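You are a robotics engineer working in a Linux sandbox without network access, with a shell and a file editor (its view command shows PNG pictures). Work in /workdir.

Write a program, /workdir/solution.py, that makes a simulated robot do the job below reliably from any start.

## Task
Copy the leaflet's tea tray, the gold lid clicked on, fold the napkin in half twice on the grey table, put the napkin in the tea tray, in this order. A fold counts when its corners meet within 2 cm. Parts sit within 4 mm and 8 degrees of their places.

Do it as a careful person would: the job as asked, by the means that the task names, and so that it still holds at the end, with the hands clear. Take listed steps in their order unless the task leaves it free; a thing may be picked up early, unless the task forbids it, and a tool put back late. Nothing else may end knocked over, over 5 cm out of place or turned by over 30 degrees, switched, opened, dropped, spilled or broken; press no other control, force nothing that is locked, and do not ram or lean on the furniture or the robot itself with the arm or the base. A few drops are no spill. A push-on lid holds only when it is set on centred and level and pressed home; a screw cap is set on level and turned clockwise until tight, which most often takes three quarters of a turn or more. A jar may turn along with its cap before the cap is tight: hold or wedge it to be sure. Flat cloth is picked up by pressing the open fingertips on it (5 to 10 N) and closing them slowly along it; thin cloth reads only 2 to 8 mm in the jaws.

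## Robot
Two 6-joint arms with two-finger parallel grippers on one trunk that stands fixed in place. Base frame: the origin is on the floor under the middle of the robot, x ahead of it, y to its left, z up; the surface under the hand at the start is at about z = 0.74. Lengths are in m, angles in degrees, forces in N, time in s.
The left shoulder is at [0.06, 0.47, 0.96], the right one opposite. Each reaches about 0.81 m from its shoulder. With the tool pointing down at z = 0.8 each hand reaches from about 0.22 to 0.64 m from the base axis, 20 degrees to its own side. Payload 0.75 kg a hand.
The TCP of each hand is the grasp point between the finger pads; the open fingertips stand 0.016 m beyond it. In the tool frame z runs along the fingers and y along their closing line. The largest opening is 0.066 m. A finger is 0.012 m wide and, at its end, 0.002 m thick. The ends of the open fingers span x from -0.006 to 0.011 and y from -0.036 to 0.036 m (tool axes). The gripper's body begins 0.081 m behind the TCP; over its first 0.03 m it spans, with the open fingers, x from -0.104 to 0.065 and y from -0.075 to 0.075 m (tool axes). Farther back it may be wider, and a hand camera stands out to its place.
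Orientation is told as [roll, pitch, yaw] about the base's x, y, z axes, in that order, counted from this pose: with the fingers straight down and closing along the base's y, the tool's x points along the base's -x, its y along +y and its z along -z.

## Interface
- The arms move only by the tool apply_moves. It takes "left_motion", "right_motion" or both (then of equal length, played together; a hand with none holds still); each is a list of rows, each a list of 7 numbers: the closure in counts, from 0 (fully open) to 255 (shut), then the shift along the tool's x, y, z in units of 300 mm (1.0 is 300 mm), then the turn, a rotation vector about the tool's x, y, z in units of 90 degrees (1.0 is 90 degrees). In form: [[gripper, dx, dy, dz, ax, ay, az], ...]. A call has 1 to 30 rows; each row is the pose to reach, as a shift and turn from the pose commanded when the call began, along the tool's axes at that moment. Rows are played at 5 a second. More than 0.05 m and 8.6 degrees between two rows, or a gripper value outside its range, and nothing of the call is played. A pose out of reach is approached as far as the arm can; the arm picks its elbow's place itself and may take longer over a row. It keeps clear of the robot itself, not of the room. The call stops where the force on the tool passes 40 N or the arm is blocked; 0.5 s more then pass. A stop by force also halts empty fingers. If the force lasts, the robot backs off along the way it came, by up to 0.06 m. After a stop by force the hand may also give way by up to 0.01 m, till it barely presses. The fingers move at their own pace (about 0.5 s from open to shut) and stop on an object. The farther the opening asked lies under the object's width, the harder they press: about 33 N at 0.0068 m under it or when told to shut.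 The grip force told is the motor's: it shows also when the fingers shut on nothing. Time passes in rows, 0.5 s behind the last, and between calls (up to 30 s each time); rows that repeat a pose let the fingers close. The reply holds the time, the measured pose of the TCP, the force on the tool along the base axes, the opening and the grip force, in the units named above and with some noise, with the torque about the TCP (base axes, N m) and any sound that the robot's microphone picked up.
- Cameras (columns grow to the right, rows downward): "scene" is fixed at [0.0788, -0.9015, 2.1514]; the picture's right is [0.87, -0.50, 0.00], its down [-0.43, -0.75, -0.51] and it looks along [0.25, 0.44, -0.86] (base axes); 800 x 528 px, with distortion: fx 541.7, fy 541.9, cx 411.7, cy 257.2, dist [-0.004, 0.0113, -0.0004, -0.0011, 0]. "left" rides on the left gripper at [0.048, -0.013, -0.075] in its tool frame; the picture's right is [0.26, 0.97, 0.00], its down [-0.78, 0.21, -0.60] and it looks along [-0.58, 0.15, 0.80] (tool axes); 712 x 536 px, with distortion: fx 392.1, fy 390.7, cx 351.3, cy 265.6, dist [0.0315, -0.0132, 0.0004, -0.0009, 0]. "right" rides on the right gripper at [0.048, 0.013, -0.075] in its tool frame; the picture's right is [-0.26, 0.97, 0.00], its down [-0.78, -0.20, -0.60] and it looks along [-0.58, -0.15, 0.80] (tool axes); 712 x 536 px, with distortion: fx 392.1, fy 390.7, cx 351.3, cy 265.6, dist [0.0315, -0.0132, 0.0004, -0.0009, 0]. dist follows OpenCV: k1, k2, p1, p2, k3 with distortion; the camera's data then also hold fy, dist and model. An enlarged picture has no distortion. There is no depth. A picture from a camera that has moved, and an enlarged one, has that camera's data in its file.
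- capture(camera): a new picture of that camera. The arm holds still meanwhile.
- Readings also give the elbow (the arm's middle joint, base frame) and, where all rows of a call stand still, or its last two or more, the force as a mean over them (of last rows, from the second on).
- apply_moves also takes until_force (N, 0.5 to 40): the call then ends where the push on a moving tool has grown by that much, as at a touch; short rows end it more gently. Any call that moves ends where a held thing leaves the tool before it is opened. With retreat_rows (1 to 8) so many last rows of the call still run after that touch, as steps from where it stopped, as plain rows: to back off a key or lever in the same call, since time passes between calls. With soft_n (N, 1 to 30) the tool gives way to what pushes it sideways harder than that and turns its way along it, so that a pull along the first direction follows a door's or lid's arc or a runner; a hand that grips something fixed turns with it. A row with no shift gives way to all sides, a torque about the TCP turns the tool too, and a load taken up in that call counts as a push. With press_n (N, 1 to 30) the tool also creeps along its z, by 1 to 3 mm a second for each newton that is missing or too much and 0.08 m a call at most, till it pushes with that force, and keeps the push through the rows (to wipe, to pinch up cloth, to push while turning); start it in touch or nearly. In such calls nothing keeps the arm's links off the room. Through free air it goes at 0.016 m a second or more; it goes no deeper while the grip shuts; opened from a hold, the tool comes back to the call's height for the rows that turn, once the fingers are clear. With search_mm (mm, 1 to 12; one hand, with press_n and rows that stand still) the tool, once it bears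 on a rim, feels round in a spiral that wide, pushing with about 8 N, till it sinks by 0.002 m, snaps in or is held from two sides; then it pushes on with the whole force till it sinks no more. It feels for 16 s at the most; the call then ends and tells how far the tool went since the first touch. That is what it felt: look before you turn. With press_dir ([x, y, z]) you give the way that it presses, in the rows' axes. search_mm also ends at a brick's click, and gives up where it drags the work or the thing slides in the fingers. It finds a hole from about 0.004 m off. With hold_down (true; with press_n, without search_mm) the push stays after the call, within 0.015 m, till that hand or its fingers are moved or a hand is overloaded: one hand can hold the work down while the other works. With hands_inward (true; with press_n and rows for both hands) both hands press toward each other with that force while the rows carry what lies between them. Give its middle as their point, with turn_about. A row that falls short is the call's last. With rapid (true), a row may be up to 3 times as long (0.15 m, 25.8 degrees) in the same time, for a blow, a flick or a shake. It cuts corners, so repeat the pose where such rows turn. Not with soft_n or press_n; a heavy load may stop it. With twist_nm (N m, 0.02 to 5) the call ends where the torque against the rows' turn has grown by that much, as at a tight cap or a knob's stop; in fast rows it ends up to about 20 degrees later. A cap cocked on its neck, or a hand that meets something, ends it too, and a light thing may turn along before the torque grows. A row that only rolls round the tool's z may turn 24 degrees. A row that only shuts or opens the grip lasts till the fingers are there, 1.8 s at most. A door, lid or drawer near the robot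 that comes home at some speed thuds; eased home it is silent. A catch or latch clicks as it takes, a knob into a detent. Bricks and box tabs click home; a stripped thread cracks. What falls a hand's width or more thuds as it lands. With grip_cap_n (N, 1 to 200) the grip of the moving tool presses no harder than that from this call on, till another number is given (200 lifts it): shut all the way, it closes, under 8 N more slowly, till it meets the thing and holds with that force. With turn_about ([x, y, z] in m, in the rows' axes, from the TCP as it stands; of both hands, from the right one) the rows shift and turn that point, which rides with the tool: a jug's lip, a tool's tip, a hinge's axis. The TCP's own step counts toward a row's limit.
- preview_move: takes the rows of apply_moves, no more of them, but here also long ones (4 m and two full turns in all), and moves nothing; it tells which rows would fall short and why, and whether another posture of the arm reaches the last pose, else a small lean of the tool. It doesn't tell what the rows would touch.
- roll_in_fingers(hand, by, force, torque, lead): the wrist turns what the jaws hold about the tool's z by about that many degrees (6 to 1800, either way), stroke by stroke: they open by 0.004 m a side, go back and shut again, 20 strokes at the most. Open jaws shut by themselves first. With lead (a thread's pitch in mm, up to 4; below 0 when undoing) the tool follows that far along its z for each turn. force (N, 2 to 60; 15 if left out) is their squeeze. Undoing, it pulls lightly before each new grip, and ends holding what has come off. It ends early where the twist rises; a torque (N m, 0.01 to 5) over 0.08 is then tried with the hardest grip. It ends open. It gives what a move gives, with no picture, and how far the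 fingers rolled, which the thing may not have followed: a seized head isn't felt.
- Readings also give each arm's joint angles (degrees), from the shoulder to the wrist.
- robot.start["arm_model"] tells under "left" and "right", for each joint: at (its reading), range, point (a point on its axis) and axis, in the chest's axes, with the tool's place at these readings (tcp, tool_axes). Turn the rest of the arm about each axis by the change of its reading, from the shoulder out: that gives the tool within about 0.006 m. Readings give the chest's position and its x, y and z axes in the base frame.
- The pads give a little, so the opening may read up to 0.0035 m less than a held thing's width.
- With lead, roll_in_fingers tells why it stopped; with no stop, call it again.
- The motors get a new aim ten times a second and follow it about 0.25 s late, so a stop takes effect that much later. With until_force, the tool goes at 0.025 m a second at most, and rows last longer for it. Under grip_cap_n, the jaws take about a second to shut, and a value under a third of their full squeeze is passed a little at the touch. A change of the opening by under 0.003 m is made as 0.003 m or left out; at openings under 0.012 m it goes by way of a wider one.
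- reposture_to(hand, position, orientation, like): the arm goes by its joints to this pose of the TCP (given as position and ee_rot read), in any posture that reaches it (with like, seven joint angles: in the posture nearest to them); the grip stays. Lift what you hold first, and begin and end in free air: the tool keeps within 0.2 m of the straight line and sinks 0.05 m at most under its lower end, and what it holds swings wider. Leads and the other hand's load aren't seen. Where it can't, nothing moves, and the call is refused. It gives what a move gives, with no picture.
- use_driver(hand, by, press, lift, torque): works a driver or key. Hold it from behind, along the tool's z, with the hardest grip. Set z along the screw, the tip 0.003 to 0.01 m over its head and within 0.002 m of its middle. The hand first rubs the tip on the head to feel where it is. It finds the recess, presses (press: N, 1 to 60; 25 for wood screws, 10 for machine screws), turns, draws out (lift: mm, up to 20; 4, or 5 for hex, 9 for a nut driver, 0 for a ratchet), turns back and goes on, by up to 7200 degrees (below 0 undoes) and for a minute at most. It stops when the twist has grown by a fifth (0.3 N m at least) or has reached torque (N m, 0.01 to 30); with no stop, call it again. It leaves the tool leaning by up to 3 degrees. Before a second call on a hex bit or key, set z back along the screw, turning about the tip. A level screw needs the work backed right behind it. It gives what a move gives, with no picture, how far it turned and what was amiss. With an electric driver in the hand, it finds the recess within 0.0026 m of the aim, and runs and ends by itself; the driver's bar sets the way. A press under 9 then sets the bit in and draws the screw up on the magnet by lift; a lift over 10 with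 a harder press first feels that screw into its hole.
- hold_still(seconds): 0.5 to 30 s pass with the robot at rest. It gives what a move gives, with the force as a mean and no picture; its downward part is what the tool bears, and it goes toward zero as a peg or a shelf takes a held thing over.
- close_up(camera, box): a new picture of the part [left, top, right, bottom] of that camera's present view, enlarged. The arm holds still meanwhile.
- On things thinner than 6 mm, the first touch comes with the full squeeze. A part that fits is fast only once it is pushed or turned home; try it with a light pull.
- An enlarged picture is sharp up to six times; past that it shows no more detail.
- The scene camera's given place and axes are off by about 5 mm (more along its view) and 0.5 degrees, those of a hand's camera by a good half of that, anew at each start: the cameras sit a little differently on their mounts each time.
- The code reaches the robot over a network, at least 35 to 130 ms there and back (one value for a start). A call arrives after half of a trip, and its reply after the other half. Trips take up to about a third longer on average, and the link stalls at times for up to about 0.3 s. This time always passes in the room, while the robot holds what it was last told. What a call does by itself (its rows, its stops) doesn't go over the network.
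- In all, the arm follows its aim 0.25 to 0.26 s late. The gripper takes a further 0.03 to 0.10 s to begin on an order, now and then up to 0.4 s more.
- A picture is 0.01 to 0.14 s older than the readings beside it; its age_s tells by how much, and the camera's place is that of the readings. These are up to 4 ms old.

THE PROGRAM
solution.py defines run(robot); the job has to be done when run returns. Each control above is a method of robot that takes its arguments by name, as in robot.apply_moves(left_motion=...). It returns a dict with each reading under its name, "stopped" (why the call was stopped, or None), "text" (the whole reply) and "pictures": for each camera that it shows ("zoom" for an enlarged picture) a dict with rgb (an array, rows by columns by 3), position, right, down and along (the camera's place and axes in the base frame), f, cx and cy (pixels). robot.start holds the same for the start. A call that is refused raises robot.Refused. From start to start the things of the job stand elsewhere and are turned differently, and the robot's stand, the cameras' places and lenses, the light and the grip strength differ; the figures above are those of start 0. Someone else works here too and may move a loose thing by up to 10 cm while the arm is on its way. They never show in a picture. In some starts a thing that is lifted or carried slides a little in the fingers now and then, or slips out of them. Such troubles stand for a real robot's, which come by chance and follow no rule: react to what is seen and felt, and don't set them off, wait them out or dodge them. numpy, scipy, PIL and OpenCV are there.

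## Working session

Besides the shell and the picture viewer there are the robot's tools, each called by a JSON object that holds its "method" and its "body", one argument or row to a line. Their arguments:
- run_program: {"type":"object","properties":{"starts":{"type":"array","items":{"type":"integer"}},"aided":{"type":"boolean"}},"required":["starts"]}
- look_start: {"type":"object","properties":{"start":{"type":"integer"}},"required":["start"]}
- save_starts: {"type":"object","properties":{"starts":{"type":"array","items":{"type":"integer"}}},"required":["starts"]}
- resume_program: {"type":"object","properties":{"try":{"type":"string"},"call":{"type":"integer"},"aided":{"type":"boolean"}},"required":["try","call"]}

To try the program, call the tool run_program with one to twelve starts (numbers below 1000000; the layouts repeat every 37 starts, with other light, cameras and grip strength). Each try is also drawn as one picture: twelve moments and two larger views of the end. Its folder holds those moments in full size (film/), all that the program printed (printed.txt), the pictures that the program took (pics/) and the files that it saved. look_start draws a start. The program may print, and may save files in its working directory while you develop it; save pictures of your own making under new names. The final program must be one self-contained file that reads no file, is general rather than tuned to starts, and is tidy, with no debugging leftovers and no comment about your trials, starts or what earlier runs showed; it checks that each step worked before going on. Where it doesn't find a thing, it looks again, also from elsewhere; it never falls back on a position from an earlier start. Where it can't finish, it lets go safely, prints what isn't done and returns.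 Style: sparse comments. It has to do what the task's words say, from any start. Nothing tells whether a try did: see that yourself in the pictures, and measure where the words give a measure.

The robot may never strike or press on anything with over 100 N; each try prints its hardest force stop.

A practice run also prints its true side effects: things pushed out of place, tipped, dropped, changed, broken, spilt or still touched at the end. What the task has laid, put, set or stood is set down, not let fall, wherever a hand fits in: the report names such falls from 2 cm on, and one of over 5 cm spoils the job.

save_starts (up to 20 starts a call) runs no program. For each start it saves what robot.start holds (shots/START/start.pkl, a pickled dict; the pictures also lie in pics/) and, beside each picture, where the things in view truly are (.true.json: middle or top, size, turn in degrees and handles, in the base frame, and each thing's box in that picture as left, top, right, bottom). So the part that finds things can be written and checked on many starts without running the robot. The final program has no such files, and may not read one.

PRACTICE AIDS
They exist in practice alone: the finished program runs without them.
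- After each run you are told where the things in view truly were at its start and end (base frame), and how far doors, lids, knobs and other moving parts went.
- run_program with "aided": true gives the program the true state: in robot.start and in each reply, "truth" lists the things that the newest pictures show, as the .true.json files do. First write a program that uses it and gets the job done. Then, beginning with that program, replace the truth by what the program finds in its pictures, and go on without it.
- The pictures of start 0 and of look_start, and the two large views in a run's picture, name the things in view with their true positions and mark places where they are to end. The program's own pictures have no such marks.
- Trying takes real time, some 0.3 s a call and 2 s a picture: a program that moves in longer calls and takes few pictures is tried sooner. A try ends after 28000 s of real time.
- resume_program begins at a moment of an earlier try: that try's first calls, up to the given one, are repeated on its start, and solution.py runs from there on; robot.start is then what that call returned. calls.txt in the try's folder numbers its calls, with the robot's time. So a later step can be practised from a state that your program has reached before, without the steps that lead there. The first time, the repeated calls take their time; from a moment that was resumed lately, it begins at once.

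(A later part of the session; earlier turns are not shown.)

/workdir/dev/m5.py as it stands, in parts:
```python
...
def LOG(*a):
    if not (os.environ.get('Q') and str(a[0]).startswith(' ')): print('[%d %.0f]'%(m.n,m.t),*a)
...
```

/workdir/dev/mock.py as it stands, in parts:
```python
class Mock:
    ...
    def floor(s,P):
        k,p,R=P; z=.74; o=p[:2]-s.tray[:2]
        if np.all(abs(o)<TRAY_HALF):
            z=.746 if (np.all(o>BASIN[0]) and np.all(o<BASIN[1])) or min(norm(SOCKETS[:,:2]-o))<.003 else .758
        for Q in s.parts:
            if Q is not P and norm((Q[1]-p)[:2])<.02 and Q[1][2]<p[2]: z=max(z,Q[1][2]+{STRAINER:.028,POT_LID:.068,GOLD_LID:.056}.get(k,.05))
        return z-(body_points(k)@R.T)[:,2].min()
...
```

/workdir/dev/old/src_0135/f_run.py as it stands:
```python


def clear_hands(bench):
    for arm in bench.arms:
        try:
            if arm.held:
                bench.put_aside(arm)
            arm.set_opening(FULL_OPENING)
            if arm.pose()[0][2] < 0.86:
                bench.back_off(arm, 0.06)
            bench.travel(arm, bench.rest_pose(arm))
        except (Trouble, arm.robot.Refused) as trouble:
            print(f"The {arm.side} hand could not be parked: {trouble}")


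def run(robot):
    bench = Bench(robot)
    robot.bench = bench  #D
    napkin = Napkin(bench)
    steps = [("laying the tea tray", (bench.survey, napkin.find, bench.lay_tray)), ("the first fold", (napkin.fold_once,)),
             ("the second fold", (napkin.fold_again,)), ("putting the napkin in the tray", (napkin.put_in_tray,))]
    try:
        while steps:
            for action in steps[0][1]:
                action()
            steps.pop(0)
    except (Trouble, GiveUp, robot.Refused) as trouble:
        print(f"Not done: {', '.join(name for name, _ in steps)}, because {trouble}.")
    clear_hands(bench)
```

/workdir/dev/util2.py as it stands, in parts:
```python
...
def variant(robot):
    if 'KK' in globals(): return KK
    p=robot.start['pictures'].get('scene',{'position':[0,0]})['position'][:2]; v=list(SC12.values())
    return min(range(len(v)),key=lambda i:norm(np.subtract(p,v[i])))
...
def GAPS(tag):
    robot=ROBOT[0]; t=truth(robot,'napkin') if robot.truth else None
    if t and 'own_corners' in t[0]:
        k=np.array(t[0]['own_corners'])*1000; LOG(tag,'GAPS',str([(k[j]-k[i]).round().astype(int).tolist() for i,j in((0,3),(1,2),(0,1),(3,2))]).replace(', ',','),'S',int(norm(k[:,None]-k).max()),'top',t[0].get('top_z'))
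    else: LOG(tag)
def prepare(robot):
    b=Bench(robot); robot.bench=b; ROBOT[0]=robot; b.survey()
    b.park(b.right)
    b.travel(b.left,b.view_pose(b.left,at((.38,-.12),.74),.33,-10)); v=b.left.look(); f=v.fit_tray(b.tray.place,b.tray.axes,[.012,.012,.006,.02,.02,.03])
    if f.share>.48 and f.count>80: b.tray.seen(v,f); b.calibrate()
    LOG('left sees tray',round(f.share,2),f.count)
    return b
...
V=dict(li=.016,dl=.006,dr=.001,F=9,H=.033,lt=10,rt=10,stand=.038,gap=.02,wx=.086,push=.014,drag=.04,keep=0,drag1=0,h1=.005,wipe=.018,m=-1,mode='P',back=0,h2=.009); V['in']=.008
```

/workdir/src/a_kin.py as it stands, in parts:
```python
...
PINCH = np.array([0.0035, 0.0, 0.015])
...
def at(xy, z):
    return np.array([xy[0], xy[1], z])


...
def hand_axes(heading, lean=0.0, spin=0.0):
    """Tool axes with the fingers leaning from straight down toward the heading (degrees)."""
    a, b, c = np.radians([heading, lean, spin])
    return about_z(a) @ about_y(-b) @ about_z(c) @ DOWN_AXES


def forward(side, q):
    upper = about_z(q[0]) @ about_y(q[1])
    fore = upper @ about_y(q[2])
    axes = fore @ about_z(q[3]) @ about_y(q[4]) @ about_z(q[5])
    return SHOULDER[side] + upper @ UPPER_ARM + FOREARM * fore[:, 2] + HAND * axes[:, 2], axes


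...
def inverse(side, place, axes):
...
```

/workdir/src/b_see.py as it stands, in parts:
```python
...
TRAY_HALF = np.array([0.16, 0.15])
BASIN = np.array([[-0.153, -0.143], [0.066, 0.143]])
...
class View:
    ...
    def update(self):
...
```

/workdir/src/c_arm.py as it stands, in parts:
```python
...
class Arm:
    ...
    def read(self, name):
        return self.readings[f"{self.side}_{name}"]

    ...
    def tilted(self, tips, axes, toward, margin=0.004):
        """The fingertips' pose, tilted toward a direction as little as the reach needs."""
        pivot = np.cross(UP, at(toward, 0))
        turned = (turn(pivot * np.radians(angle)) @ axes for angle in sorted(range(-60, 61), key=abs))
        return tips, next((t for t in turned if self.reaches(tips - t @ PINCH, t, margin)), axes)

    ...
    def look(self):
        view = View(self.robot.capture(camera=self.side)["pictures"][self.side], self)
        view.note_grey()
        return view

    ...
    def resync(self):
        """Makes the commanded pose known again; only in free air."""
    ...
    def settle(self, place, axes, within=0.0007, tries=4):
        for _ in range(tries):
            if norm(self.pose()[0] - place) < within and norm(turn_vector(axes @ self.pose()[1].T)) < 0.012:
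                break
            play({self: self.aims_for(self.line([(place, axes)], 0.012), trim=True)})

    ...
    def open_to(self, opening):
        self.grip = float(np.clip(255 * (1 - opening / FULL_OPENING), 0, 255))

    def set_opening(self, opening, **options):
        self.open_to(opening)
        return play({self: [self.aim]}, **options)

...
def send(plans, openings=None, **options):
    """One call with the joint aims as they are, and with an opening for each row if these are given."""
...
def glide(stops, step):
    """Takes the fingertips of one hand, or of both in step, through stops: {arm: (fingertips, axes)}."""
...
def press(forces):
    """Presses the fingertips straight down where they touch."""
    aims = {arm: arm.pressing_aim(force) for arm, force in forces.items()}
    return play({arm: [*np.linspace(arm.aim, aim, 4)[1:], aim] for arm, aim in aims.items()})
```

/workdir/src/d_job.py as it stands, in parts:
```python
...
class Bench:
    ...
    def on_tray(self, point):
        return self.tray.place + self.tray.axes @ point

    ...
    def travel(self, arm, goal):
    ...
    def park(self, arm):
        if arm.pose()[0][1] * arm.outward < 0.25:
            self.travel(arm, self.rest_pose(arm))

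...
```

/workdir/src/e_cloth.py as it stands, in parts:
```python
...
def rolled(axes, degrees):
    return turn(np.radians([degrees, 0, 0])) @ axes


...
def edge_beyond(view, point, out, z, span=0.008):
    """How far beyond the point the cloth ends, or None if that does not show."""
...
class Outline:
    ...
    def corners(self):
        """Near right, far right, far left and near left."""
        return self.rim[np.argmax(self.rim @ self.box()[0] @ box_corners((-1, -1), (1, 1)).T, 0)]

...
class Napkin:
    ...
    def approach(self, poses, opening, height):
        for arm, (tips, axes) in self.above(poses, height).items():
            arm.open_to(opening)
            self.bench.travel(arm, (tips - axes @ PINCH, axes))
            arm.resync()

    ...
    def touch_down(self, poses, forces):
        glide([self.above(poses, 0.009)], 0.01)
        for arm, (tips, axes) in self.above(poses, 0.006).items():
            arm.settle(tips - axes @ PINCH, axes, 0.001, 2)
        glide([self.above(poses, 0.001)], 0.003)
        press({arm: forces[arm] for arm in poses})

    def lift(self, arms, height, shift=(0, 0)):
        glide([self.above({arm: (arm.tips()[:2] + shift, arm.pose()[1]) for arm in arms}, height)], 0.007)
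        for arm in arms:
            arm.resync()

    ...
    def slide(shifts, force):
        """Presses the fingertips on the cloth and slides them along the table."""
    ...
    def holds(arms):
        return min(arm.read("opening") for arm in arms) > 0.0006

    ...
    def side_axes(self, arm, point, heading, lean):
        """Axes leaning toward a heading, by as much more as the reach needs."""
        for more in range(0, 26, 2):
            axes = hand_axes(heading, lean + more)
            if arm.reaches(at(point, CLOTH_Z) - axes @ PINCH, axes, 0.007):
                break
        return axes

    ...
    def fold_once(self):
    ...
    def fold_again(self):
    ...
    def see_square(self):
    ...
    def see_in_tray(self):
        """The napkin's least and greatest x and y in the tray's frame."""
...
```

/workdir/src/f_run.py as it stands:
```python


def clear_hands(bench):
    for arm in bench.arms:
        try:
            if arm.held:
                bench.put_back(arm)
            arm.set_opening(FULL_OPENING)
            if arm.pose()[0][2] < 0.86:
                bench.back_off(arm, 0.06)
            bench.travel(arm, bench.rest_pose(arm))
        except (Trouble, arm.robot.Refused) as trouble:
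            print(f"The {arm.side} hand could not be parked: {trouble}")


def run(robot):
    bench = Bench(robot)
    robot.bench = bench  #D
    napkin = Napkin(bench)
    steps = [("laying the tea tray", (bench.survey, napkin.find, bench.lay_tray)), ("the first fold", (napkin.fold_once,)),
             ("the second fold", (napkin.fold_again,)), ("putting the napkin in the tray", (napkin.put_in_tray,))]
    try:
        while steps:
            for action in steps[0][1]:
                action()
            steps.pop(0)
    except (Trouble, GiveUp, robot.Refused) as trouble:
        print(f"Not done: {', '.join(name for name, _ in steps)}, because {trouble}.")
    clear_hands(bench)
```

```bash
cd /workdir; cat dev/e48.py; python dev/e48.py 054 "FOLD|2 pinched|3 pinched|3 before|3 laid|IN TRAY" | cut -c1-260 | head -120; grep -n "TRAY_HALF\|TRAY_HEIGHT\|BASIN\|SOCKET" src/b_see.py | head -8
```

```text
import glob,re,sys,numpy as np
run,pat=sys.argv[1:3]
for d in sorted(glob.glob(f'/workdir/runs/{run}_start*'),key=lambda s:int(s.split('start')[-1])):
    T=open(d+'/log.txt').read(); v=re.search(r'VARIANT (.*)',T); out=[]
    if v and len(sys.argv)>3: v=str(eval(v.group(1))[int(sys.argv[3])])
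    else: v=v.group(1) if v else ''
    for l in T.splitlines():
        l=re.sub(r'^\[\d+ \d+\] +','',l)
        if not re.search(pat,l): continue
        g=re.search(r'(.*) GAPS (\[\[.*?\]\]) S (\d+) top (\S+)',l)
        if g:
            G=np.array(eval(g.group(2))); S=int(g.group(3)); top=round(float(g.group(4))*1000-740)
            out.append(f"{g.group(1)}: {G[0,0]},{G[0,1]} {G[1,0]},{G[1,1]}"+(f" h{G[3,0]},{G[3,1]} S{S}" if S<150 else '')+(f" z{G[0,2]}" if abs(G[0,2])>4 else '')+f" ^{top}")
        else: out.append(re.sub(r'\s+',' ',l).replace(', ',',')[:60])
    print(d.split('start')[-1],v.replace(' ',''),'|',' | '.join(out))
1 [0.01,0,0.014,0.05] | FOLD 1: 2,-10 7,-9 ^16 | 2 pinched: 6,-8 4,-6 ^27 | FOLD 2: 21,2 3,13 h-14,-2 S22 ^30 | 3 pinched: 21,6 3,13 h-13,-3 S22 ^39 | 3 before: 29,37 2,13 h-13,-3 S47 ^84 | 3 laid: 25,42 0,8 h-13,-2 S51 z-16 ^72 | IN TRAY: 27,43 1,9 h-12,-2 S5
2 [0.006,22,0.009,0.05] | FOLD 1: 2,-12 5,-11 ^15 | 2 pinched: -1,-16 0,-6 ^24 | FOLD 2: 14,0 6,21 h10,2 S26 ^24 | 3 pinched: 15,0 6,20 h11,2 S26 ^44 | 3 before: 19,1 7,20 h10,1 S29 ^64 | 3 laid: 26,9 5,17 h13,2 S40 ^51 | IN TRAY: 26,8 4,17 h13,2 S40 ^40 | IN 
3 [0.01,0,0.009,0.05] | FOLD 1: 6,-7 3,-7 ^14 | 2 pinched: 2,-5 -1,-1 ^32 | FOLD 2: 16,1 -3,15 h-2,-1 S22 ^30 | 3 pinched: 15,2 -4,15 h-1,-1 S22 ^43 | 3 before: 20,14 -2,10 h-2,0 S24 ^61 | 3 laid: 25,18 -2,0 h-7,2 S30 ^49 | IN TRAY: 25,17 -2,0 h-7,2 S30 ^30 | 
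4 [0.006,0,0.014,0.04] | FOLD 1: 4,-8 4,-8 ^15 | 2 pinched: 2,-7 1,-1 ^26 | FOLD 2: 20,4 3,10 h-1,-3 S20 ^29 | 3 pinched: 20,9 2,10 h0,-2 S21 ^57 | 3 before: 23,13 4,12 h0,0 S26 ^75 | 3 laid: 25,21 6,6 h0,0 S32 ^62 | IN TRAY: 25,17 6,7 h0,1 S30 ^46 | IN TRAY: 
6 [0.006,0,0.009,0.04] | FOLD 1: 3,-9 4,-8 ^15 | 2 pinched: -1,-9 2,-3 ^24 | FOLD 2: 17,1 4,15 h-1,-1 S19 ^32 | 3 pinched: 18,5 2,14 h-2,-2 S18 ^46 | 3 before: 17,5 2,13 h-6,1 S17 ^62 | 3 laid: 16,3 2,5 h-10,1 S16 ^54 | IN TRAY: 17,3 2,4 h-10,0 S17 ^44 | IN TR
7 [0.01,0,0.009,0.04] | FOLD 1: 8,-8 4,-7 ^14 | 2 pinched: 6,-6 2,-3 ^23 | FOLD 2: 16,5 -3,4 h3,-6 S22 ^24 | 3 pinched: 16,8 -3,4 h4,-5 S23 ^27 | 3 before: 17,19 -3,4 h4,-3 S27 ^55 | 3 laid: 18,25 -1,1 h4,-3 S31 ^45 | IN TRAY: 18,25 -1,2 h4,-2 S31 ^30 | IN TRA
9 [0.01,0,0.014,0.05] | 
15 [0.01,0,0.009,0.04] | FOLD 1: 5,-8 3,-6 ^14 | 2 pinched: 2,-8 0,-4 ^29 | FOLD 2: 4,-5 -5,14 h-3,1 S19 ^27 | 3 pinched: 3,0 -4,15 h-4,2 S15 ^32 | 3 before: 8,21 -3,15 h-4,3 S24 ^58 | 3 laid: 8,25 -2,10 h-8,4 S29 ^50 | IN TRAY: 8,24 -2,11 h-8,3 S27 ^35 | IN T
16 [0.006,0,0.014,0.05] | FOLD 1: 2,-9 3,-9 ^15 | 2 pinched: 2,-8 2,-2 ^25 | FOLD 2: 19,1 4,14 h-5,0 S19 ^32 | 3 pinched: 18,5 3,15 h-5,0 S18 ^37 | 3 before: 27,36 1,16 h-5,4 S45 ^90 | 3 laid: 25,41 0,16 h-8,7 S53 z-15 ^76 | IN TRAY: 25,40 0,16 h-8,7 S52 z-16 
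22 [0.006,0,0.009,0.04] | FOLD 1: 1,-10 2,-8 ^17 | 2 pinched: -4,-18 -2,-12 ^34 | FOLD 2: 1,-19 2,19 h22,28 S35 ^30 | 3 pinched: 4,-13 -1,19 h18,31 S35 ^35 | 3 before: 4,-2 -1,19 h16,35 S38 ^56 | 3 laid: 2,2 1,19 h16,36 S42 ^40 | IN TRAY: 4,0 1,19 h16,36 S41 ^
32 [0.006,22,0.014,0.05] | FOLD 1: 6,-8 6,-8 ^15 | 2 pinched: 7,-6 1,-3 ^21 | FOLD 2: 19,-1 -7,16 h-7,1 S24 ^37 | 3 pinched: 19,0 -7,17 h-6,-1 S26 ^37 | 3 before: 19,0 -8,17 h-6,-1 S27 ^74 | 3 laid: 19,1 -1,17 h-5,-2 S23 ^59 | IN TRAY: 19,0 0,17 h-4,-2 S24 ^37
33 [0.01,0,0.014,0.05] | FOLD 1: 3,-9 3,-8 ^15 | 2 pinched: -1,-11 -1,0 ^24 | FOLD 2: 20,3 18,17 h6,-2 S26 ^30 | 3 pinched: 20,4 19,17 h6,-3 S26 ^44 | 3 before: 22,8 21,15 h0,1 S25 ^65 | 3 laid: 24,11 23,6 h-5,1 S28 ^55 | IN TRAY: 24,6 23,6 h-4,1 S27 ^43 | IN 
75:TABLE_Z, TRAY_HEIGHT, SOCKET_DEPTH = 0.74, 0.018, 0.012
77:TRAY_HALF = np.array([0.16, 0.15])
78:BASIN = np.array([[-0.153, -0.143], [0.066, 0.143]])
79:SOCKETS = np.array([[0.113, 0.105, 0.0225], [0.113, 0.035, 0.0225], [0.113, -0.035, 0.0225], [0.113, -0.105, 0.026]])
90:    for corners, outer in ((box_corners(-TRAY_HALF, TRAY_HALF), True), (box_corners(*BASIN)[::-1], False)):
94:            points.append(np.c_[line, np.full(56, 0 if side_shows else TRAY_HEIGHT)])
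97:    for x, y, r in SOCKETS:
98:        points.append(np.c_[x + r * np.cos(a), y + r * np.sin(a), 0 * a + TRAY_HEIGHT])
```

```bash
cd /workdir; cat dev/pk.py; grep -n "crease edge\|edge right\|PINCH 3\|3 before" runs/054_start{1,3,6,7,16,32}/log.txt | cut -c1-120; ls runs/054_start3 runs/054_start3/film; grep -n "def hand_axes" -A8 src/a_kin.py
```

```text
import sys,pickle,cv2,numpy as np
# pk.py out cols width crop(x0,y0,x1,y1 or -) run:lo-hi[:cam] ...
out,cols,w,crop=sys.argv[1],int(sys.argv[2]),int(sys.argv[3]),sys.argv[4]; ims=[]
for spec in sys.argv[5:]:
    p=spec.split(':'); L=pickle.load(open('/workdir/runs/%s/log.pkl'%p[0].replace('_','_start'),'rb'))
    ns=[n for r in p[1].split(',') for n in range(int(r.split('-')[0]),int(r.split('-')[-1])+1)]
    for name,kw,d,l in L:
        if d.get('n') in ns and name in('capture','close_up'):
            for c,pic in d['pictures'].items():
                if len(p)>2 and c[0] not in p[2]: continue
                im=cv2.imdecode(np.frombuffer(pic['rgb'],np.uint8),1)[:,:,::-1]
                if crop!='-' and c!='zoom': x0,y0,x1,y1=map(int,crop.split(',')); im=im[y0:y1,x0:x1]
                h=int(w*.75); s=min(w/im.shape[1],h/im.shape[0]); im=cv2.resize(im,None,fx=s,fy=s,interpolation=cv2.INTER_AREA if s<1 else cv2.INTER_CUBIC)
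                t=np.zeros((h,w,3),np.uint8); t[:min(h,im.shape[0]),:min(w,im.shape[1])]=im[:h,:w]; cv2.putText(t,'%s %d %s'%(p[0],d['n'],c[0]),(4,14),0,.45,(255,0,0),1); ims.append(t)
while len(ims)%cols: ims.append(np.zeros_like(ims[0]))
cv2.imwrite(out,np.vstack([np.hstack(ims[i:i+cols]) for i in range(0,len(ims),cols)]),[1,90]); print(len(ims))
runs/054_start1/log.txt:152:[336 518]   edge right 8.6
runs/054_start1/log.txt:157:[359 572]   edge right 4.2
runs/054_start1/log.txt:172:[398 626]   crease edge 21
runs/054_start1/log.txt:173:[399 626]   edge right -1.0
runs/054_start1/log.txt:174:[405 642] PINCH 3 0.006
runs/054_start1/log.txt:176:[410 650] 3 before GAPS [[29,37,-1],[2,13,0],[14,21,-2],[-13,-3,-1]] S 47 top 0.824
runs/054_start3/log.txt:150:[313 498]   edge right 9.0
runs/054_start3/log.txt:155:[336 556]   edge right 3.0
runs/054_start3/log.txt:167:[370 616]   crease edge 26
runs/054_start3/log.txt:168:[371 616]   edge right -0.2
runs/054_start3/log.txt:169:[378 628] PINCH 3 0.0099
runs/054_start3/log.txt:171:[383 637] 3 before GAPS [[20,14,1],[-2,10,0],[20,4,0],[-2,0,-1]] S 24 top 0.801
runs/054_start6/log.txt:154:[335 512]   edge right 9.4
runs/054_start6/log.txt:159:[358 569]   edge right 4.6
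runs/054_start6/log.txt:173:[399 635]   crease edge 26
runs/054_start6/log.txt:174:[400 635]   edge right -5.8
runs/054_start6/log.txt:175:[407 652] PINCH 3 0.0065
runs/054_start6/log.txt:177:[412 660] 3 before GAPS [[17,5,1],[2,13,0],[9,-7,0],[-6,1,-1]] S 17 top 0.802
runs/054_start7/log.txt:150:[331 524]   edge right 8.6
runs/054_start7/log.txt:155:[354 577]   edge right 1.8
runs/054_start7/log.txt:168:[390 638]   crease edge 24
runs/054_start7/log.txt:169:[391 638]   edge right -3.8
runs/054_start7/log.txt:170:[397 650] PINCH 3 0.0055
runs/054_start7/log.txt:172:[402 658] 3 before GAPS [[17,19,-2],[-3,4,1],[24,12,-3],[4,-3,0]] S 27 top 0.795
runs/054_start16/log.txt:157:[331 507]   edge right 17.0
runs/054_start16/log.txt:162:[356 570]   edge right 1.4
runs/054_start16/log.txt:173:[383 623]   crease edge 25
runs/054_start16/log.txt:174:[384 623]   edge right -3.0
runs/054_start16/log.txt:175:[391 634] PINCH 3 0.0088
runs/054_start16/log.txt:177:[397 646] 3 before GAPS [[27,36,-2],[1,16,0],[21,24,-3],[-5,4,-1]] S 45 top 0.83
runs/054_start32/log.txt:162:[345 550]   edge right 9.8
runs/054_start32/log.txt:167:[369 612]   edge right 2.6
runs/054_start32/log.txt:179:[406 688]   crease edge 30
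runs/054_start32/log.txt:180:[407 688]   edge right -9.4
runs/054_start32/log.txt:181:[414 704] PINCH 3 0.0082
runs/054_start32/log.txt:183:[419 712] 3 before GAPS [[19,0,0],[-8,17,0],[21,-18,0],[-6,-1,0]] S 27 top 0.814
runs/054_start3:
calls.txt
film
film.png
log.pkl
log.txt
pics
printed.txt
solution.py

runs/054_start3/film:
00_0s.png
01_28s.png
02_70s.png
03_96s.png
04_124s.png
05_154s.png
06_220s.png
07_275s.png
08_340s.png
09_419s.png
10_583s.png
11_676s.png
80:def hand_axes(heading, lean=0.0, spin=0.0):
81-    """Tool axes with the fingers leaning from straight down toward the heading (degrees)."""
82-    a, b, c = np.radians([heading, lean, spin])
83-    return about_z(a) @ about_y(-b) @ about_z(c) @ DOWN_AXES
84-
85-
86-def forward(side, q):
87-    upper = about_z(q[0]) @ about_y(q[1])
88-    fore = upper @ about_y(q[2])
```

```bash
cd /workdir; python dev/pk.py dev/n121.jpg 3 520 - 054_1:398-399 054_3:370-371 054_6:399-400 054_7:390-391 054_16:383-384 054_32:406-407; python - <<'E'
import cv2,glob
f=sorted(glob.glob('runs/054_start3/film/*.png')); im=cv2.imread(f[10]); print(im.shape)
ims=[cv2.imread(sorted(glob.glob(f'runs/054_start{s}/film/*.png'))[10]) for s in (3,6,7,16)]
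import numpy as np
cv2.imwrite('dev/n122.jpg',np.vstack([np.hstack(ims[:2]),np.hstack(ims[2:])]))
E
```

```text
6
(400, 640, 3)
```

View /workdir/dev/n121.jpg

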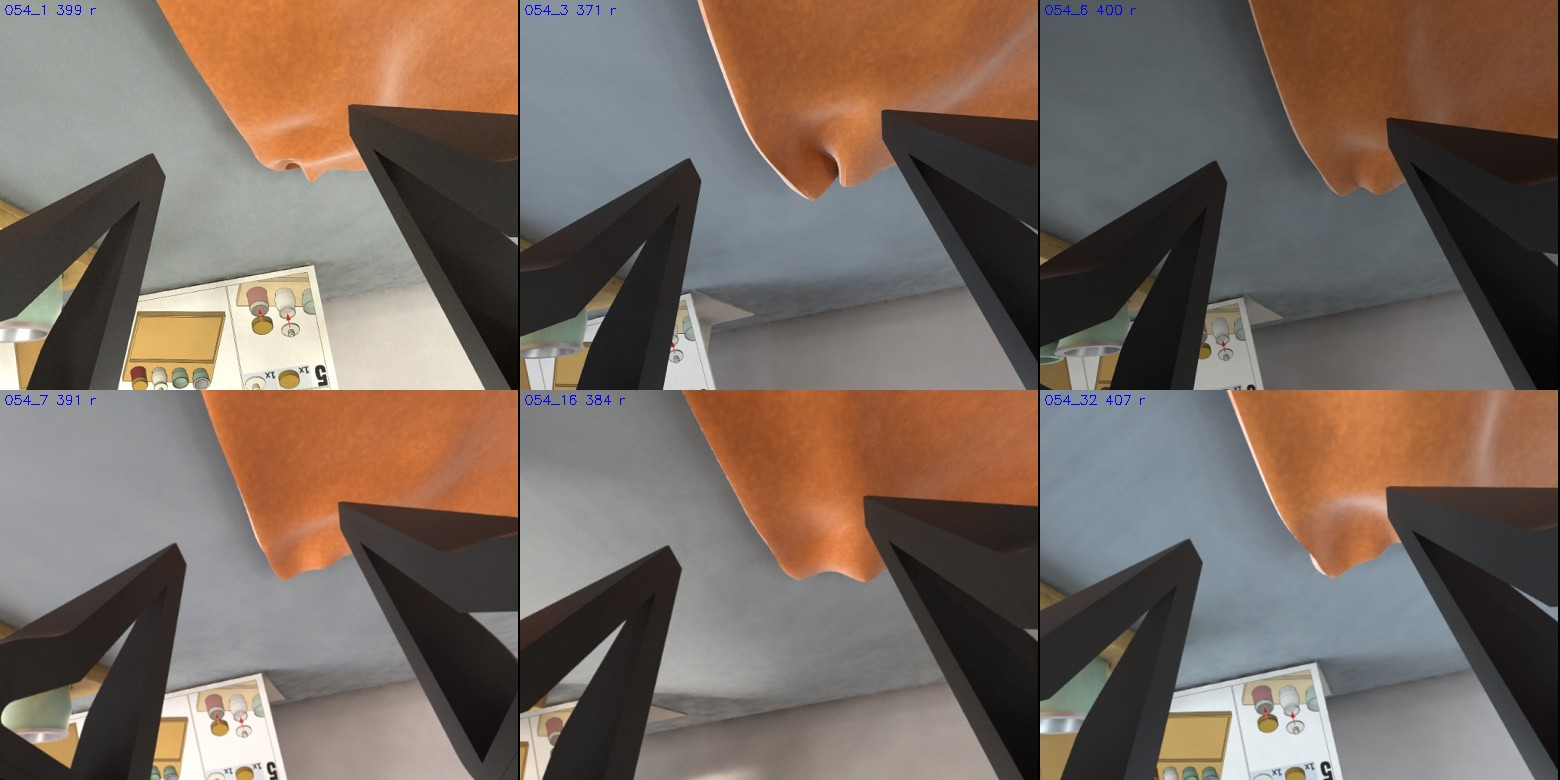

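View /workdir/dev/n122.jpg

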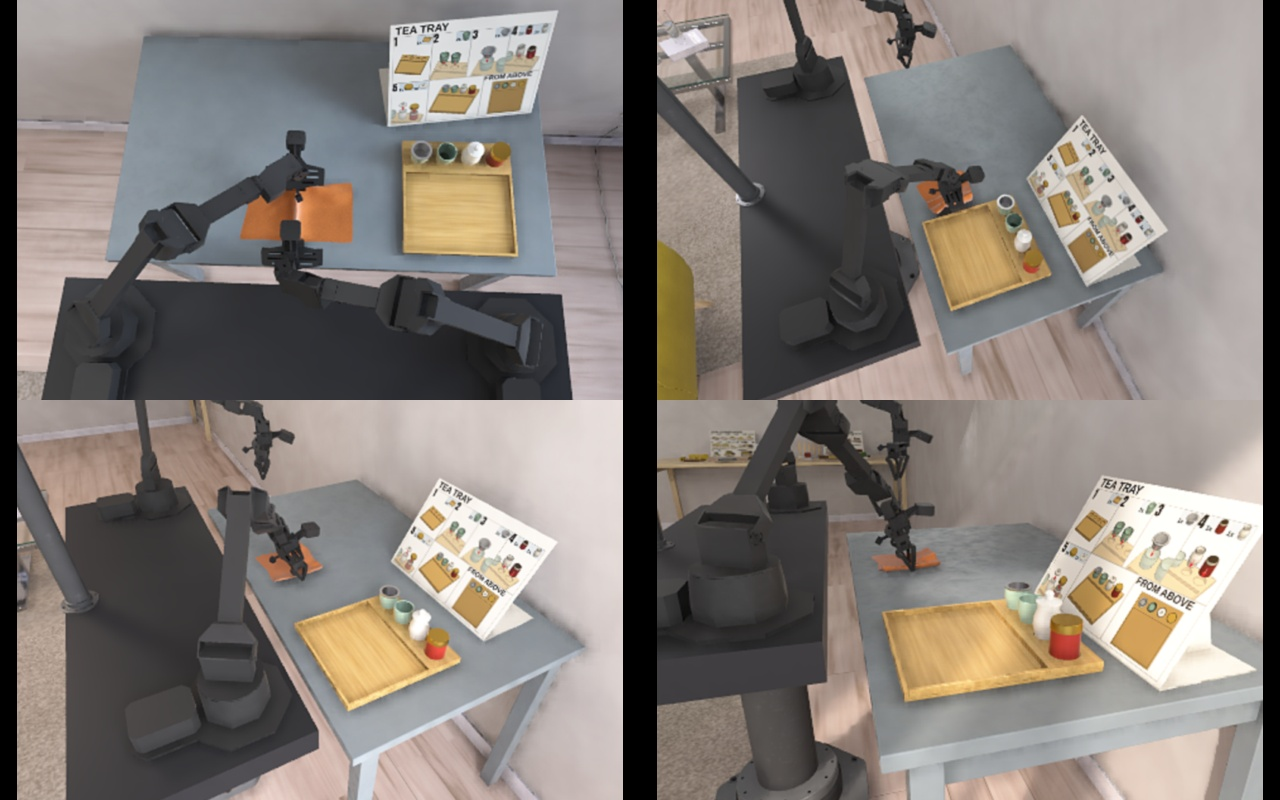

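```bash
cd /workdir; for d in runs/053_start*; do echo $d $(stat -c '%y' $d/solution.py | cut -c12-19) $(stat -c '%y' $d/log.txt | cut -c12-19) $(stat -c '%y' $d/film.png | cut -c12-19) $(tail -1 $d/log.txt | cut -c1-12); done; grep -n "FOLD\|PINCH\|IN TRAY\|3 " runs/053_start12/log.txt | cut -c1-60; cat dev/m5.py | head -120
```

```text
runs/053_start12 01:16:15 01:28:02 00:00:00 [148 291] IN
runs/053_start123 01:15:13 01:26:36 00:00:00 [120 224] IN
runs/053_start160 01:15:13 01:27:43 00:00:00 [135 251] IN
runs/053_start197 01:16:12 01:26:35 00:00:00 [121 226] IN
runs/053_start234 01:16:11 01:27:47 00:00:00 [136 236] IN
runs/053_start271 01:16:04 01:30:42 00:00:00
runs/053_start308 01:15:14 01:27:49 00:00:00 [129 239] IN
runs/053_start345 01:15:14 01:28:23 00:00:00 [143 271] IN
runs/053_start382 01:15:17 01:27:35 00:00:00 [129 241] IN
runs/053_start419 01:15:15 01:26:57 00:00:00 [128 233] IN
runs/053_start49 01:16:18 01:29:20 00:00:00 [154 289] IN
runs/053_start86 01:16:16 01:26:45 00:00:00 [129 247] IN
3:[6 8]     tray fit 0.83 256 [ 1.8 -5.1 -0.4]
4:[8 12]     tray fit 0.80 212 [ 9.  -0.3  1. ]
10:[40 79] PINCH 1 [0.0046, 0.002] [[452.0, 250.0, 743.0], [
19:[63 117]   strip [179. 351.] 89 [388.  47.]
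20:[63 117] FOLD 1 GAPS [[4,-7,0],[5,-7,0],[-18,-344,0],[-17
21:[63 117]   skew -9.3
27:[79 147] 2 hang0 GAPS [[8,-2,-3],[4,11,-4],[11,-42,1],[7,
31:[91 173] FOLD 2 GAPS [[12,0,0],[5,6,0],[13,-17,0],[6,-11,
33:[93 176]   edge right -18.6
35:[97 188] FOLD 2 GAPS [[12,0,0],[5,6,0],[13,-17,0],[6,-11,
38:[103 203]   square [181. 173.] [[306.0, -25.0], [464.0, -
39:[103 203] FOLD 2 GAPS [[12,0,0],[5,6,0],[13,-17,0],[6,-11
43:[109 218] FOLD 2 GAPS [[12,0,0],[5,6,0],[13,-17,0],[6,-11
46:[117 229] 3 pressed GAPS [[12,1,0],[5,6,0],[13,-16,0],[6,
47:[118 236] PINCH 3 0.0075
48:[119 236] 3 pinched GAPS [[12,2,0],[5,6,0],[12,-14,0],[5,
49:[122 239] 3 lifted GAPS [[15,1,0],[6,6,0],[13,-15,0],[4,-
50:[124 242] 3 before GAPS [[15,0,0],[6,5,0],[13,-15,0],[4,-
51:[126 249] 3 laid GAPS [[16,2,-1],[6,4,0],[13,-11,-1],[3,-
53:[136 268] IN TRAY GAPS [[17,2,-1],[6,3,0],[13,-10,-2],[2,
58:[148 291] IN TRAY GAPS [[16,3,-1],[6,4,0],[12,-10,-2],[2,
import os
exec(open('/workdir/dev/lab.py').read()); exec(open('/workdir/dev/mock.py').read()); exec(open('/workdir/dev/util2.py').read())
exec(compile(open('/workdir/src/f_run.py').read().replace('def run(','def whole('),'f_run','exec'))
exec(compile(open('/workdir/dev/%s.py'%sys.argv[2]).read(),sys.argv[2],'exec'))
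if 'K' in os.environ: KK=int(os.environ['K'])
m=Mock(int(sys.argv[1])); t0=time.time(); m.truth=None
def LOG(*a):
    if not (os.environ.get('Q') and str(a[0]).startswith(' ')): print('[%d %.0f]'%(m.n,m.t),*a)
_grip=m.grip
def grip(h,g):
    _grip(h,g)
    if CL[0]: m.op[h]=max(m.op[h],.002)
m.grip=grip; CL=[0]
def rect(c,hx,hy,z=.741): m.nap=np.c_[np.array(c)+box_corners([-hx,-hy],[hx,hy]),[z]*4]
def wrap(name,before=None,after=None):
    f=getattr(Napkin,name)
    def g(s,*a,**k):
        if before: before(s)
        r=f(s,*a,**k)
        if after: after(s)
        return r
    setattr(Napkin,name,g)
wrap('fold_once',lambda s:CL.__setitem__(0,1),lambda s:rect(s.middle,.086,.1715))
wrap('see_square',lambda s:rect([s.middle[0],s.crease+.07],.086,.086))
wrap('carry_over',None,lambda s:(rect(m.tray[:2]+[-.04,0],.086,.086,.75),setattr(m,'in_tray',1)))
_cb=cloth_before_fingers
def cloth_before_fingers(v,o): return _cb(v,o) if len(o)==2 else np.array([9,9,0,0,0,0,0])/1000
_di=Arm.drawn_in
def di(s,p,ax):
    q=_di(s,p,ax)
    if norm(q[0]-p)>.004: print('DRAWN IN',s.side,m.n,(p*1000).round(),round(norm(q[0]-p)*1000))
    return q
Arm.drawn_in=di
def _box(x,y,z,d=.008): return np.stack(np.meshgrid(*[np.linspace(a,b,2+int((b-a)/d)) for a,b in(x,y,z)]),-1).reshape(-1,3)
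_body=np.vstack([_box((-.028,.028),(-.075,.075),(-.111,-.075)),_box((-.104,-.02),(-.022,.022),(-.16,-.1)),_box((.03,.065),(-.025,.025),(-.09,-.06)),_box((-.03,.03),(-.035,.035),(-.21,-.11))])
from scipy.spatial import cKDTree
_go=m.go; low=[1,0]; near=[1,0]
def go2(h,pose):
    _go(h,pose); P=[]
    for k in('left','right'):
        t=m.tool(k); P.append(t[0]+np.vstack([_body,hand_points(m.op[k])[:108]])@t[1].T)
    d=cKDTree(P[0]).query(P[1])[0].min() if norm(P[0].mean(0)-P[1].mean(0))<.35 else 1
    if d<.015 and (m.n!=low[1] or d<low[0]-.004): print('HANDGAP',m.n,round(d*1000)); low[:]=d,m.n
    if CL[0]:
        Q=P[h=='right']; T=[]
        for k,p,R in m.parts: x=Thing(k); x.place=p; T.append(x)
        d=clearance(Q,T)
        if d<.008 and (m.n!=near[1] or d<near[0]-.003): print('PARTGAP',h,m.n,round(d*1000)); near[:]=d,m.n
    if np.degrees(m.q[h][4])<3: print('Q5',h,m.n,np.degrees(m.q[h]).round())
m.go=go2
main(m)
print('real',round(time.time()-t0),'sim',round(m.t),'calls',m.n,[(k.name,((p-m.tray)*1000).round().tolist()) for k,p,R in m.parts] if not os.environ.get('Q') else '')
```

```bash
cd /workdir; python dev/e48.py 054 "2 pinched|2 hang0|2 laid|2 down|FOLD 2" | cut -c1-230; python dev/sq.py dev/n123.jpg "FOLD 2" 054
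```

```text
1 [0.01,0,0.014,0.05] | 2 pinched: 6,-8 4,-6 ^27 | 2 hang0: 21,-1 8,4 h-1,-28 S35 z-5 ^208 | 2 laid: 22,2 4,17 h-14,-2 S26 ^54 | 2 down: 20,1 3,12 h-14,-2 S22 ^32 | FOLD 2: 21,2 3,13 h-14,-2 S22 ^30
2 [0.006,22,0.009,0.05] | 2 pinched: -1,-16 0,-6 ^24 | 2 hang0: 12,-3 -1,21 h12,-30 S59 ^206 | 2 laid: 13,0 11,29 h20,0 S36 ^44 | 2 down: 14,-1 7,20 h10,1 S26 ^38 | FOLD 2: 14,0 6,21 h10,2 S26 ^24
3 [0.01,0,0.009,0.05] | 2 pinched: 2,-5 -1,-1 ^32 | 2 hang0: 14,-2 -4,0 h0,-31 S37 z-5 ^208 | 2 laid: 16,2 -8,17 h5,-1 S33 ^46 | 2 down: 13,1 -2,14 h-1,-1 S19 ^33 | FOLD 2: 16,1 -3,15 h-2,-1 S22 ^30
4 [0.006,0,0.014,0.04] | 2 pinched: 2,-7 1,-1 ^26 | 2 hang0: 16,-2 0,6 h-3,-33 S43 ^204 | 2 laid: 20,5 3,14 h-1,-3 S20 ^41 | 2 down: 20,4 3,10 h-1,-3 S20 ^26 | FOLD 2: 20,4 3,10 h-1,-3 S20 ^29
6 [0.006,0,0.009,0.04] | 2 pinched: -1,-9 2,-3 ^24 | 2 hang0: 18,-3 1,2 h-5,-31 S37 z-5 ^207 | 2 laid: 18,4 3,18 h-1,0 S19 ^44 | 2 down: 18,1 4,14 h-2,-2 S19 ^29 | FOLD 2: 17,1 4,15 h-1,-1 S19 ^32
7 [0.01,0,0.009,0.04] | 2 pinched: 6,-6 2,-3 ^23 | 2 hang0: 15,-1 0,8 h10,-27 S43 ^204 | 2 laid: 16,6 -5,8 h14,-8 S36 ^42 | 2 down: 16,5 -3,4 h2,-6 S21 ^28 | FOLD 2: 16,5 -3,4 h3,-6 S22 ^24
9 [0.01,0,0.014,0.05] | 
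15 [0.01,0,0.009,0.04] | 2 pinched: 2,-8 0,-4 ^29 | 2 hang0: 6,1 -5,1 h0,-24 S26 ^209 | 2 laid: 2,-5 -6,21 h7,1 S29 ^44 | 2 down: 0,-6 -4,14 h-3,2 S18 ^32 | FOLD 2: 4,-5 -5,14 h-3,1 S19 ^27
16 [0.006,0,0.014,0.05] | 2 pinched: 2,-8 2,-2 ^25 | 2 hang0: 15,-1 -2,20 h-4,-20 S43 ^204 | 2 laid: 17,1 4,16 h-5,0 S18 ^42 | 2 down: 17,1 3,15 h-5,0 S17 ^27 | FOLD 2: 19,1 4,14 h-5,0 S19 ^32
22 [0.006,0,0.009,0.04] | 2 pinched: -4,-18 -2,-12 ^34 | 2 hang0: -4,-2 -4,22 h13,-15 S41 z16 ^202 | 2 laid: 1,-20 9,29 h28,30 S41 ^39 | 2 down: 0,-20 3,18 h23,26 S34 ^26 | FOLD 2: 1,-19 2,19 h22,28 S35 ^30
32 [0.006,22,0.014,0.05] | 2 pinched: 7,-6 1,-3 ^21 | 2 hang0: 20,-4 -2,10 h0,-34 S52 ^208 | 2 laid: 19,-2 -9,28 h-7,2 S35 ^43 | 2 down: 20,-1 -5,17 h-7,1 S24 ^35 | FOLD 2: 19,-1 -7,16 h-7,1 S24 ^37
33 [0.01,0,0.014,0.05] | 2 pinched: -1,-11 -1,0 ^24 | 2 hang0: 16,0 11,15 h7,-28 S45 z-5 ^209 | 2 laid: 18,2 18,22 h9,-2 S28 ^46 | 2 down: 18,2 18,17 h6,-3 S24 ^34 | FOLD 2: 20,3 18,17 h6,-2 S26 ^30
```

View /workdir/dev/n123.jpg

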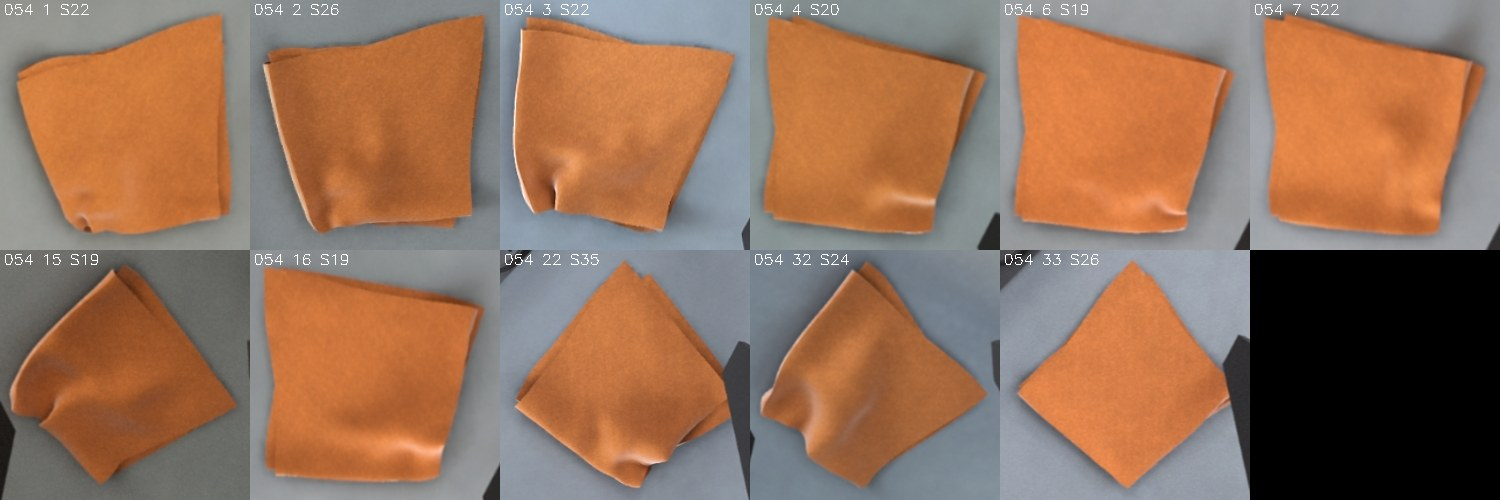

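```bash
cd /workdir; cp -r src dev/old/src_0228; cat > dev/t_c.py <<'E'
class Scoop(Napkin):
    def hold_down(self, shift):
        arm, rim = self.left, self.outline.rim
        x = self.outline.corners()[2:, 0].mean()
        spot = np.array([x, rim[abs(rim[:, 0] - x) < 0.02, 1].max() - 0.05])
        poses = {arm: (spot, self.side_axes(arm, spot, -90, 20))}
        self.approach(poses, 0.04, 0.04)
        self.touch_down(poses, {arm: 5})
        if abs(shift) > 0.008:
            before = arm.tips()[:2]
            self.slide({arm: shift * Y}, 4)
            self.outline.rim = rim + arm.tips()[:2] - before
        press({arm: 8})

    def unhold(self):
        self.lift([self.left], 0.05, 0.02 * Y)

    def edge(self):
        rim = self.outline.rim
        x = self.outline.corners()[:2, 0].mean() + V['dx']
        return np.array([x, rim[abs(rim[:, 0] - x) < 0.02, 1].min()])

    def scoop(self, roll, under, pinned):
        arm, opening = self.right, 0.05
        shift = 0.0 - self.edge()[1]
        if pinned or shift > 0.008:
            self.hold_down(max(shift, 0))
            if not pinned:
                self.unhold()
        GAPS('3 start')
        edge, axes = self.edge(), rolled(hand_axes(0, 6), roll)
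        line = rolled(np.eye(3), roll)[:, 1]

        def pose(ahead, height):
            return {arm: (at(edge + ahead * Y, self.floor[arm] + height) + opening / 2 * line, axes)}

        arm.open_to(opening)
        tips = pose(-0.018, 0.022)[arm][0]
        self.bench.travel(arm, (tips - axes @ PINCH, axes))
        arm.resync()
        view = arm.look()
        shift = edge_beyond(view, edge + 0.006 * Y, -Y, self.floor[arm], 0.016)
        LOG('  edge3', shift and round(shift * 1000, 1))
        edge = edge + (0.006 - (shift or 0)) * Y
        glide([pose(-0.016, 0.006)], 0.008)
        tips = pose(-0.015, 0.004)[arm][0]
        arm.settle(tips - axes @ PINCH, axes, 0.001, 2)
        glide([pose(-0.012, -0.002)], 0.003)
        press({arm: 3})
        LOG('  down', np.round((arm.tips() - pose(-0.012, 0)[arm][0]) * 1000, 1), arm.read('wrist_force'))
        self.slide({arm: (pose(under, 0)[arm][0] - arm.tips())[:2]}, 3)
        arm.look(); GAPS('3 under')
        start = arm.read('opening')
        widths = np.r_[np.linspace(start, 0.014, 8), 0]
        shifts = (start - np.r_[widths[1:], 0]) / 2 * V['still']
        place, ax = forward(arm.side, arm.aim)
        send({arm: [inverse(arm.side, place - at(s * line[:2], (start - w) / 2 * line[2]), ax) for s, w in zip(shifts, np.r_[widths[1:], 0])]}, widths)
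        arm.open_to(0)
        LOG('PINCH 3', arm.read('opening'), np.round((arm.tips() - at(edge, self.floor[arm])) * 1000, 1), arm.read('wrist_force')); arm.look(); GAPS('3 pinched')
        if pinned:
            self.unhold()
        if pinned or shift is not None:
            self.bench.park(self.left)
        self.lift([arm], 0.02)

    def trial(self, *params):
        arm = self.right
        LOG('TRIAL', params)
        self.scoop(*params)
        tips = arm.tips()
        axes = rolled(hand_axes(0, 6), 30)
        glide([{arm: (at(tips[:2] - 0.01 * Y, self.floor[arm] + 0.033), axes)}, {arm: (at(tips[:2] - 0.075 * Y, self.floor[arm] + 0.033), axes)}], 0.01)
        arm.look(); LOG('HELD', arm.read('opening')); GAPS('3 before')
        glide([{arm: (at(tips[:2] - 0.085 * Y, self.floor[arm] + 0.012), axes)}], 0.008)
        arm.set_opening(0.028)
        glide([{arm: (arm.tips() + [0, -0.02, 0.03], axes)}, {arm: (arm.tips() + [0, -0.04, 0.07], axes)}], 0.012)
        self.middle = at(tips[:2] + [0, -0.005], 0)[:2]
        self.see_square()

    def pinch_square(self):
        LOG('TRIAL', V['last'])
        self.scoop(*V['last'])

    def carry_over(self):
        self.pinch_square()
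        arm, tray, xs = self.right, self.bench.tray, self.outline.rim[:, 0]
        x = BASIN[:, 0].mean() + 0.004 + np.clip(arm.tips()[0] - (xs.min() + xs.max()) / 2, -0.005, 0.015)

        def pose(y, height, roll):
            return {arm: arm.tilted(self.bench.on_tray([x, y, height]), tray.axes @ rolled(hand_axes(0, 8), roll), Y)}

        self.lift([arm], 0.035, -0.01 * Y)
        glide([pose(min(TRAY_HALF[1] + 0.03, arm.tips()[1] - tray.place[1] - 0.05), 0.04, 30)], 0.01)
        arm.look(); LOG('HELD', arm.read('opening')); GAPS('3 before')
        if self.holds([arm]):
            glide([pose(0.09, 0.042, 30), pose(-0.03, 0.036, 30), pose(-0.07, 0.024, 30)], 0.01)
            arm.look(); GAPS('3 laid')
        arm.set_opening(0.028)
        arm.resync()
        glide([{arm: (arm.tips() + [0, -0.015, 0.03], arm.pose()[1])}, {arm: (arm.tips() + [0, -0.03, 0.06], arm.pose()[1])}], 0.008)


def main(robot):
    k=variant(robot)
    T=[(r,u/1000,p) for u,p in((5,0),(5,1),(15,1),(25,1)) for r in(34,43,52)]
    V.update(dl=.008,pre=0,push=.012,dx=0,still=1,last=T[(k+8)%12]); LOG('VARIANT',T[k]); LOG('DL',V['dl']*1000)
    b=prepare(robot); N=Scoop(b)
    N.fold_once(); N.fold_again()
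    N.trial(*T[k]); N.trial(*T[(k+4)%12])
    N.carry_over(); N.see_in_tray()
E
sed -i 's/^wrap(.see_square.*/wrap("see_square",lambda s:rect([s.middle[0],s.middle[1]],.086,.086))/' dev/m5.py
K=11 Q=1 python dev/m5.py 49 t_c 2>&1 | tail -50
```

```text
[0 0] VARIANT (52, 0.025, 1)
[0 0] DL 8.0
[13 21] left sees tray 0.84 446
[36 66] PINCH 1 [0.002, 0.002] [[449.0, 250.0, 741.0], [443.0, -73.0, 741.0]]
[49 117] FOLD 1
[66 146] 2 pinched
[69 157] 2 hang0
[72 170] 2 laid
[74 174] 2 down
[81 195] FOLD 2
[81 195] TRIAL (52, 0.025, 1)
[90 209] 3 start
[100 223] 3 under
[101 225] PINCH 3 0.002 [-4.4 27.1  7.8] [0, 0, 0]
[102 225] 3 pinched
[107 236] HELD 0.002
[107 236] 3 before
[114 252] FOLD 2
[114 252] TRIAL (34, 0.005, 1)
[123 267] 3 start
[133 280] 3 under
[134 282] PINCH 3 0.002 [-2.1 12.3  6.2] [0, 0, 0]
[135 282] 3 pinched
[140 292] HELD 0.002
[140 292] 3 before
[147 308] FOLD 2
[147 308] TRIAL (43, 0.015, 1)
[156 323] 3 start
[166 336] 3 under
[167 339] PINCH 3 0.002 [-4.4 19.2  7.2] [0, 0, 0]
[168 339] 3 pinched
[174 351] HELD 0.002
[174 351] 3 before
[176 358] 3 laid
[180 366] IN TRAY
real 22 sim 366 calls 180 
```

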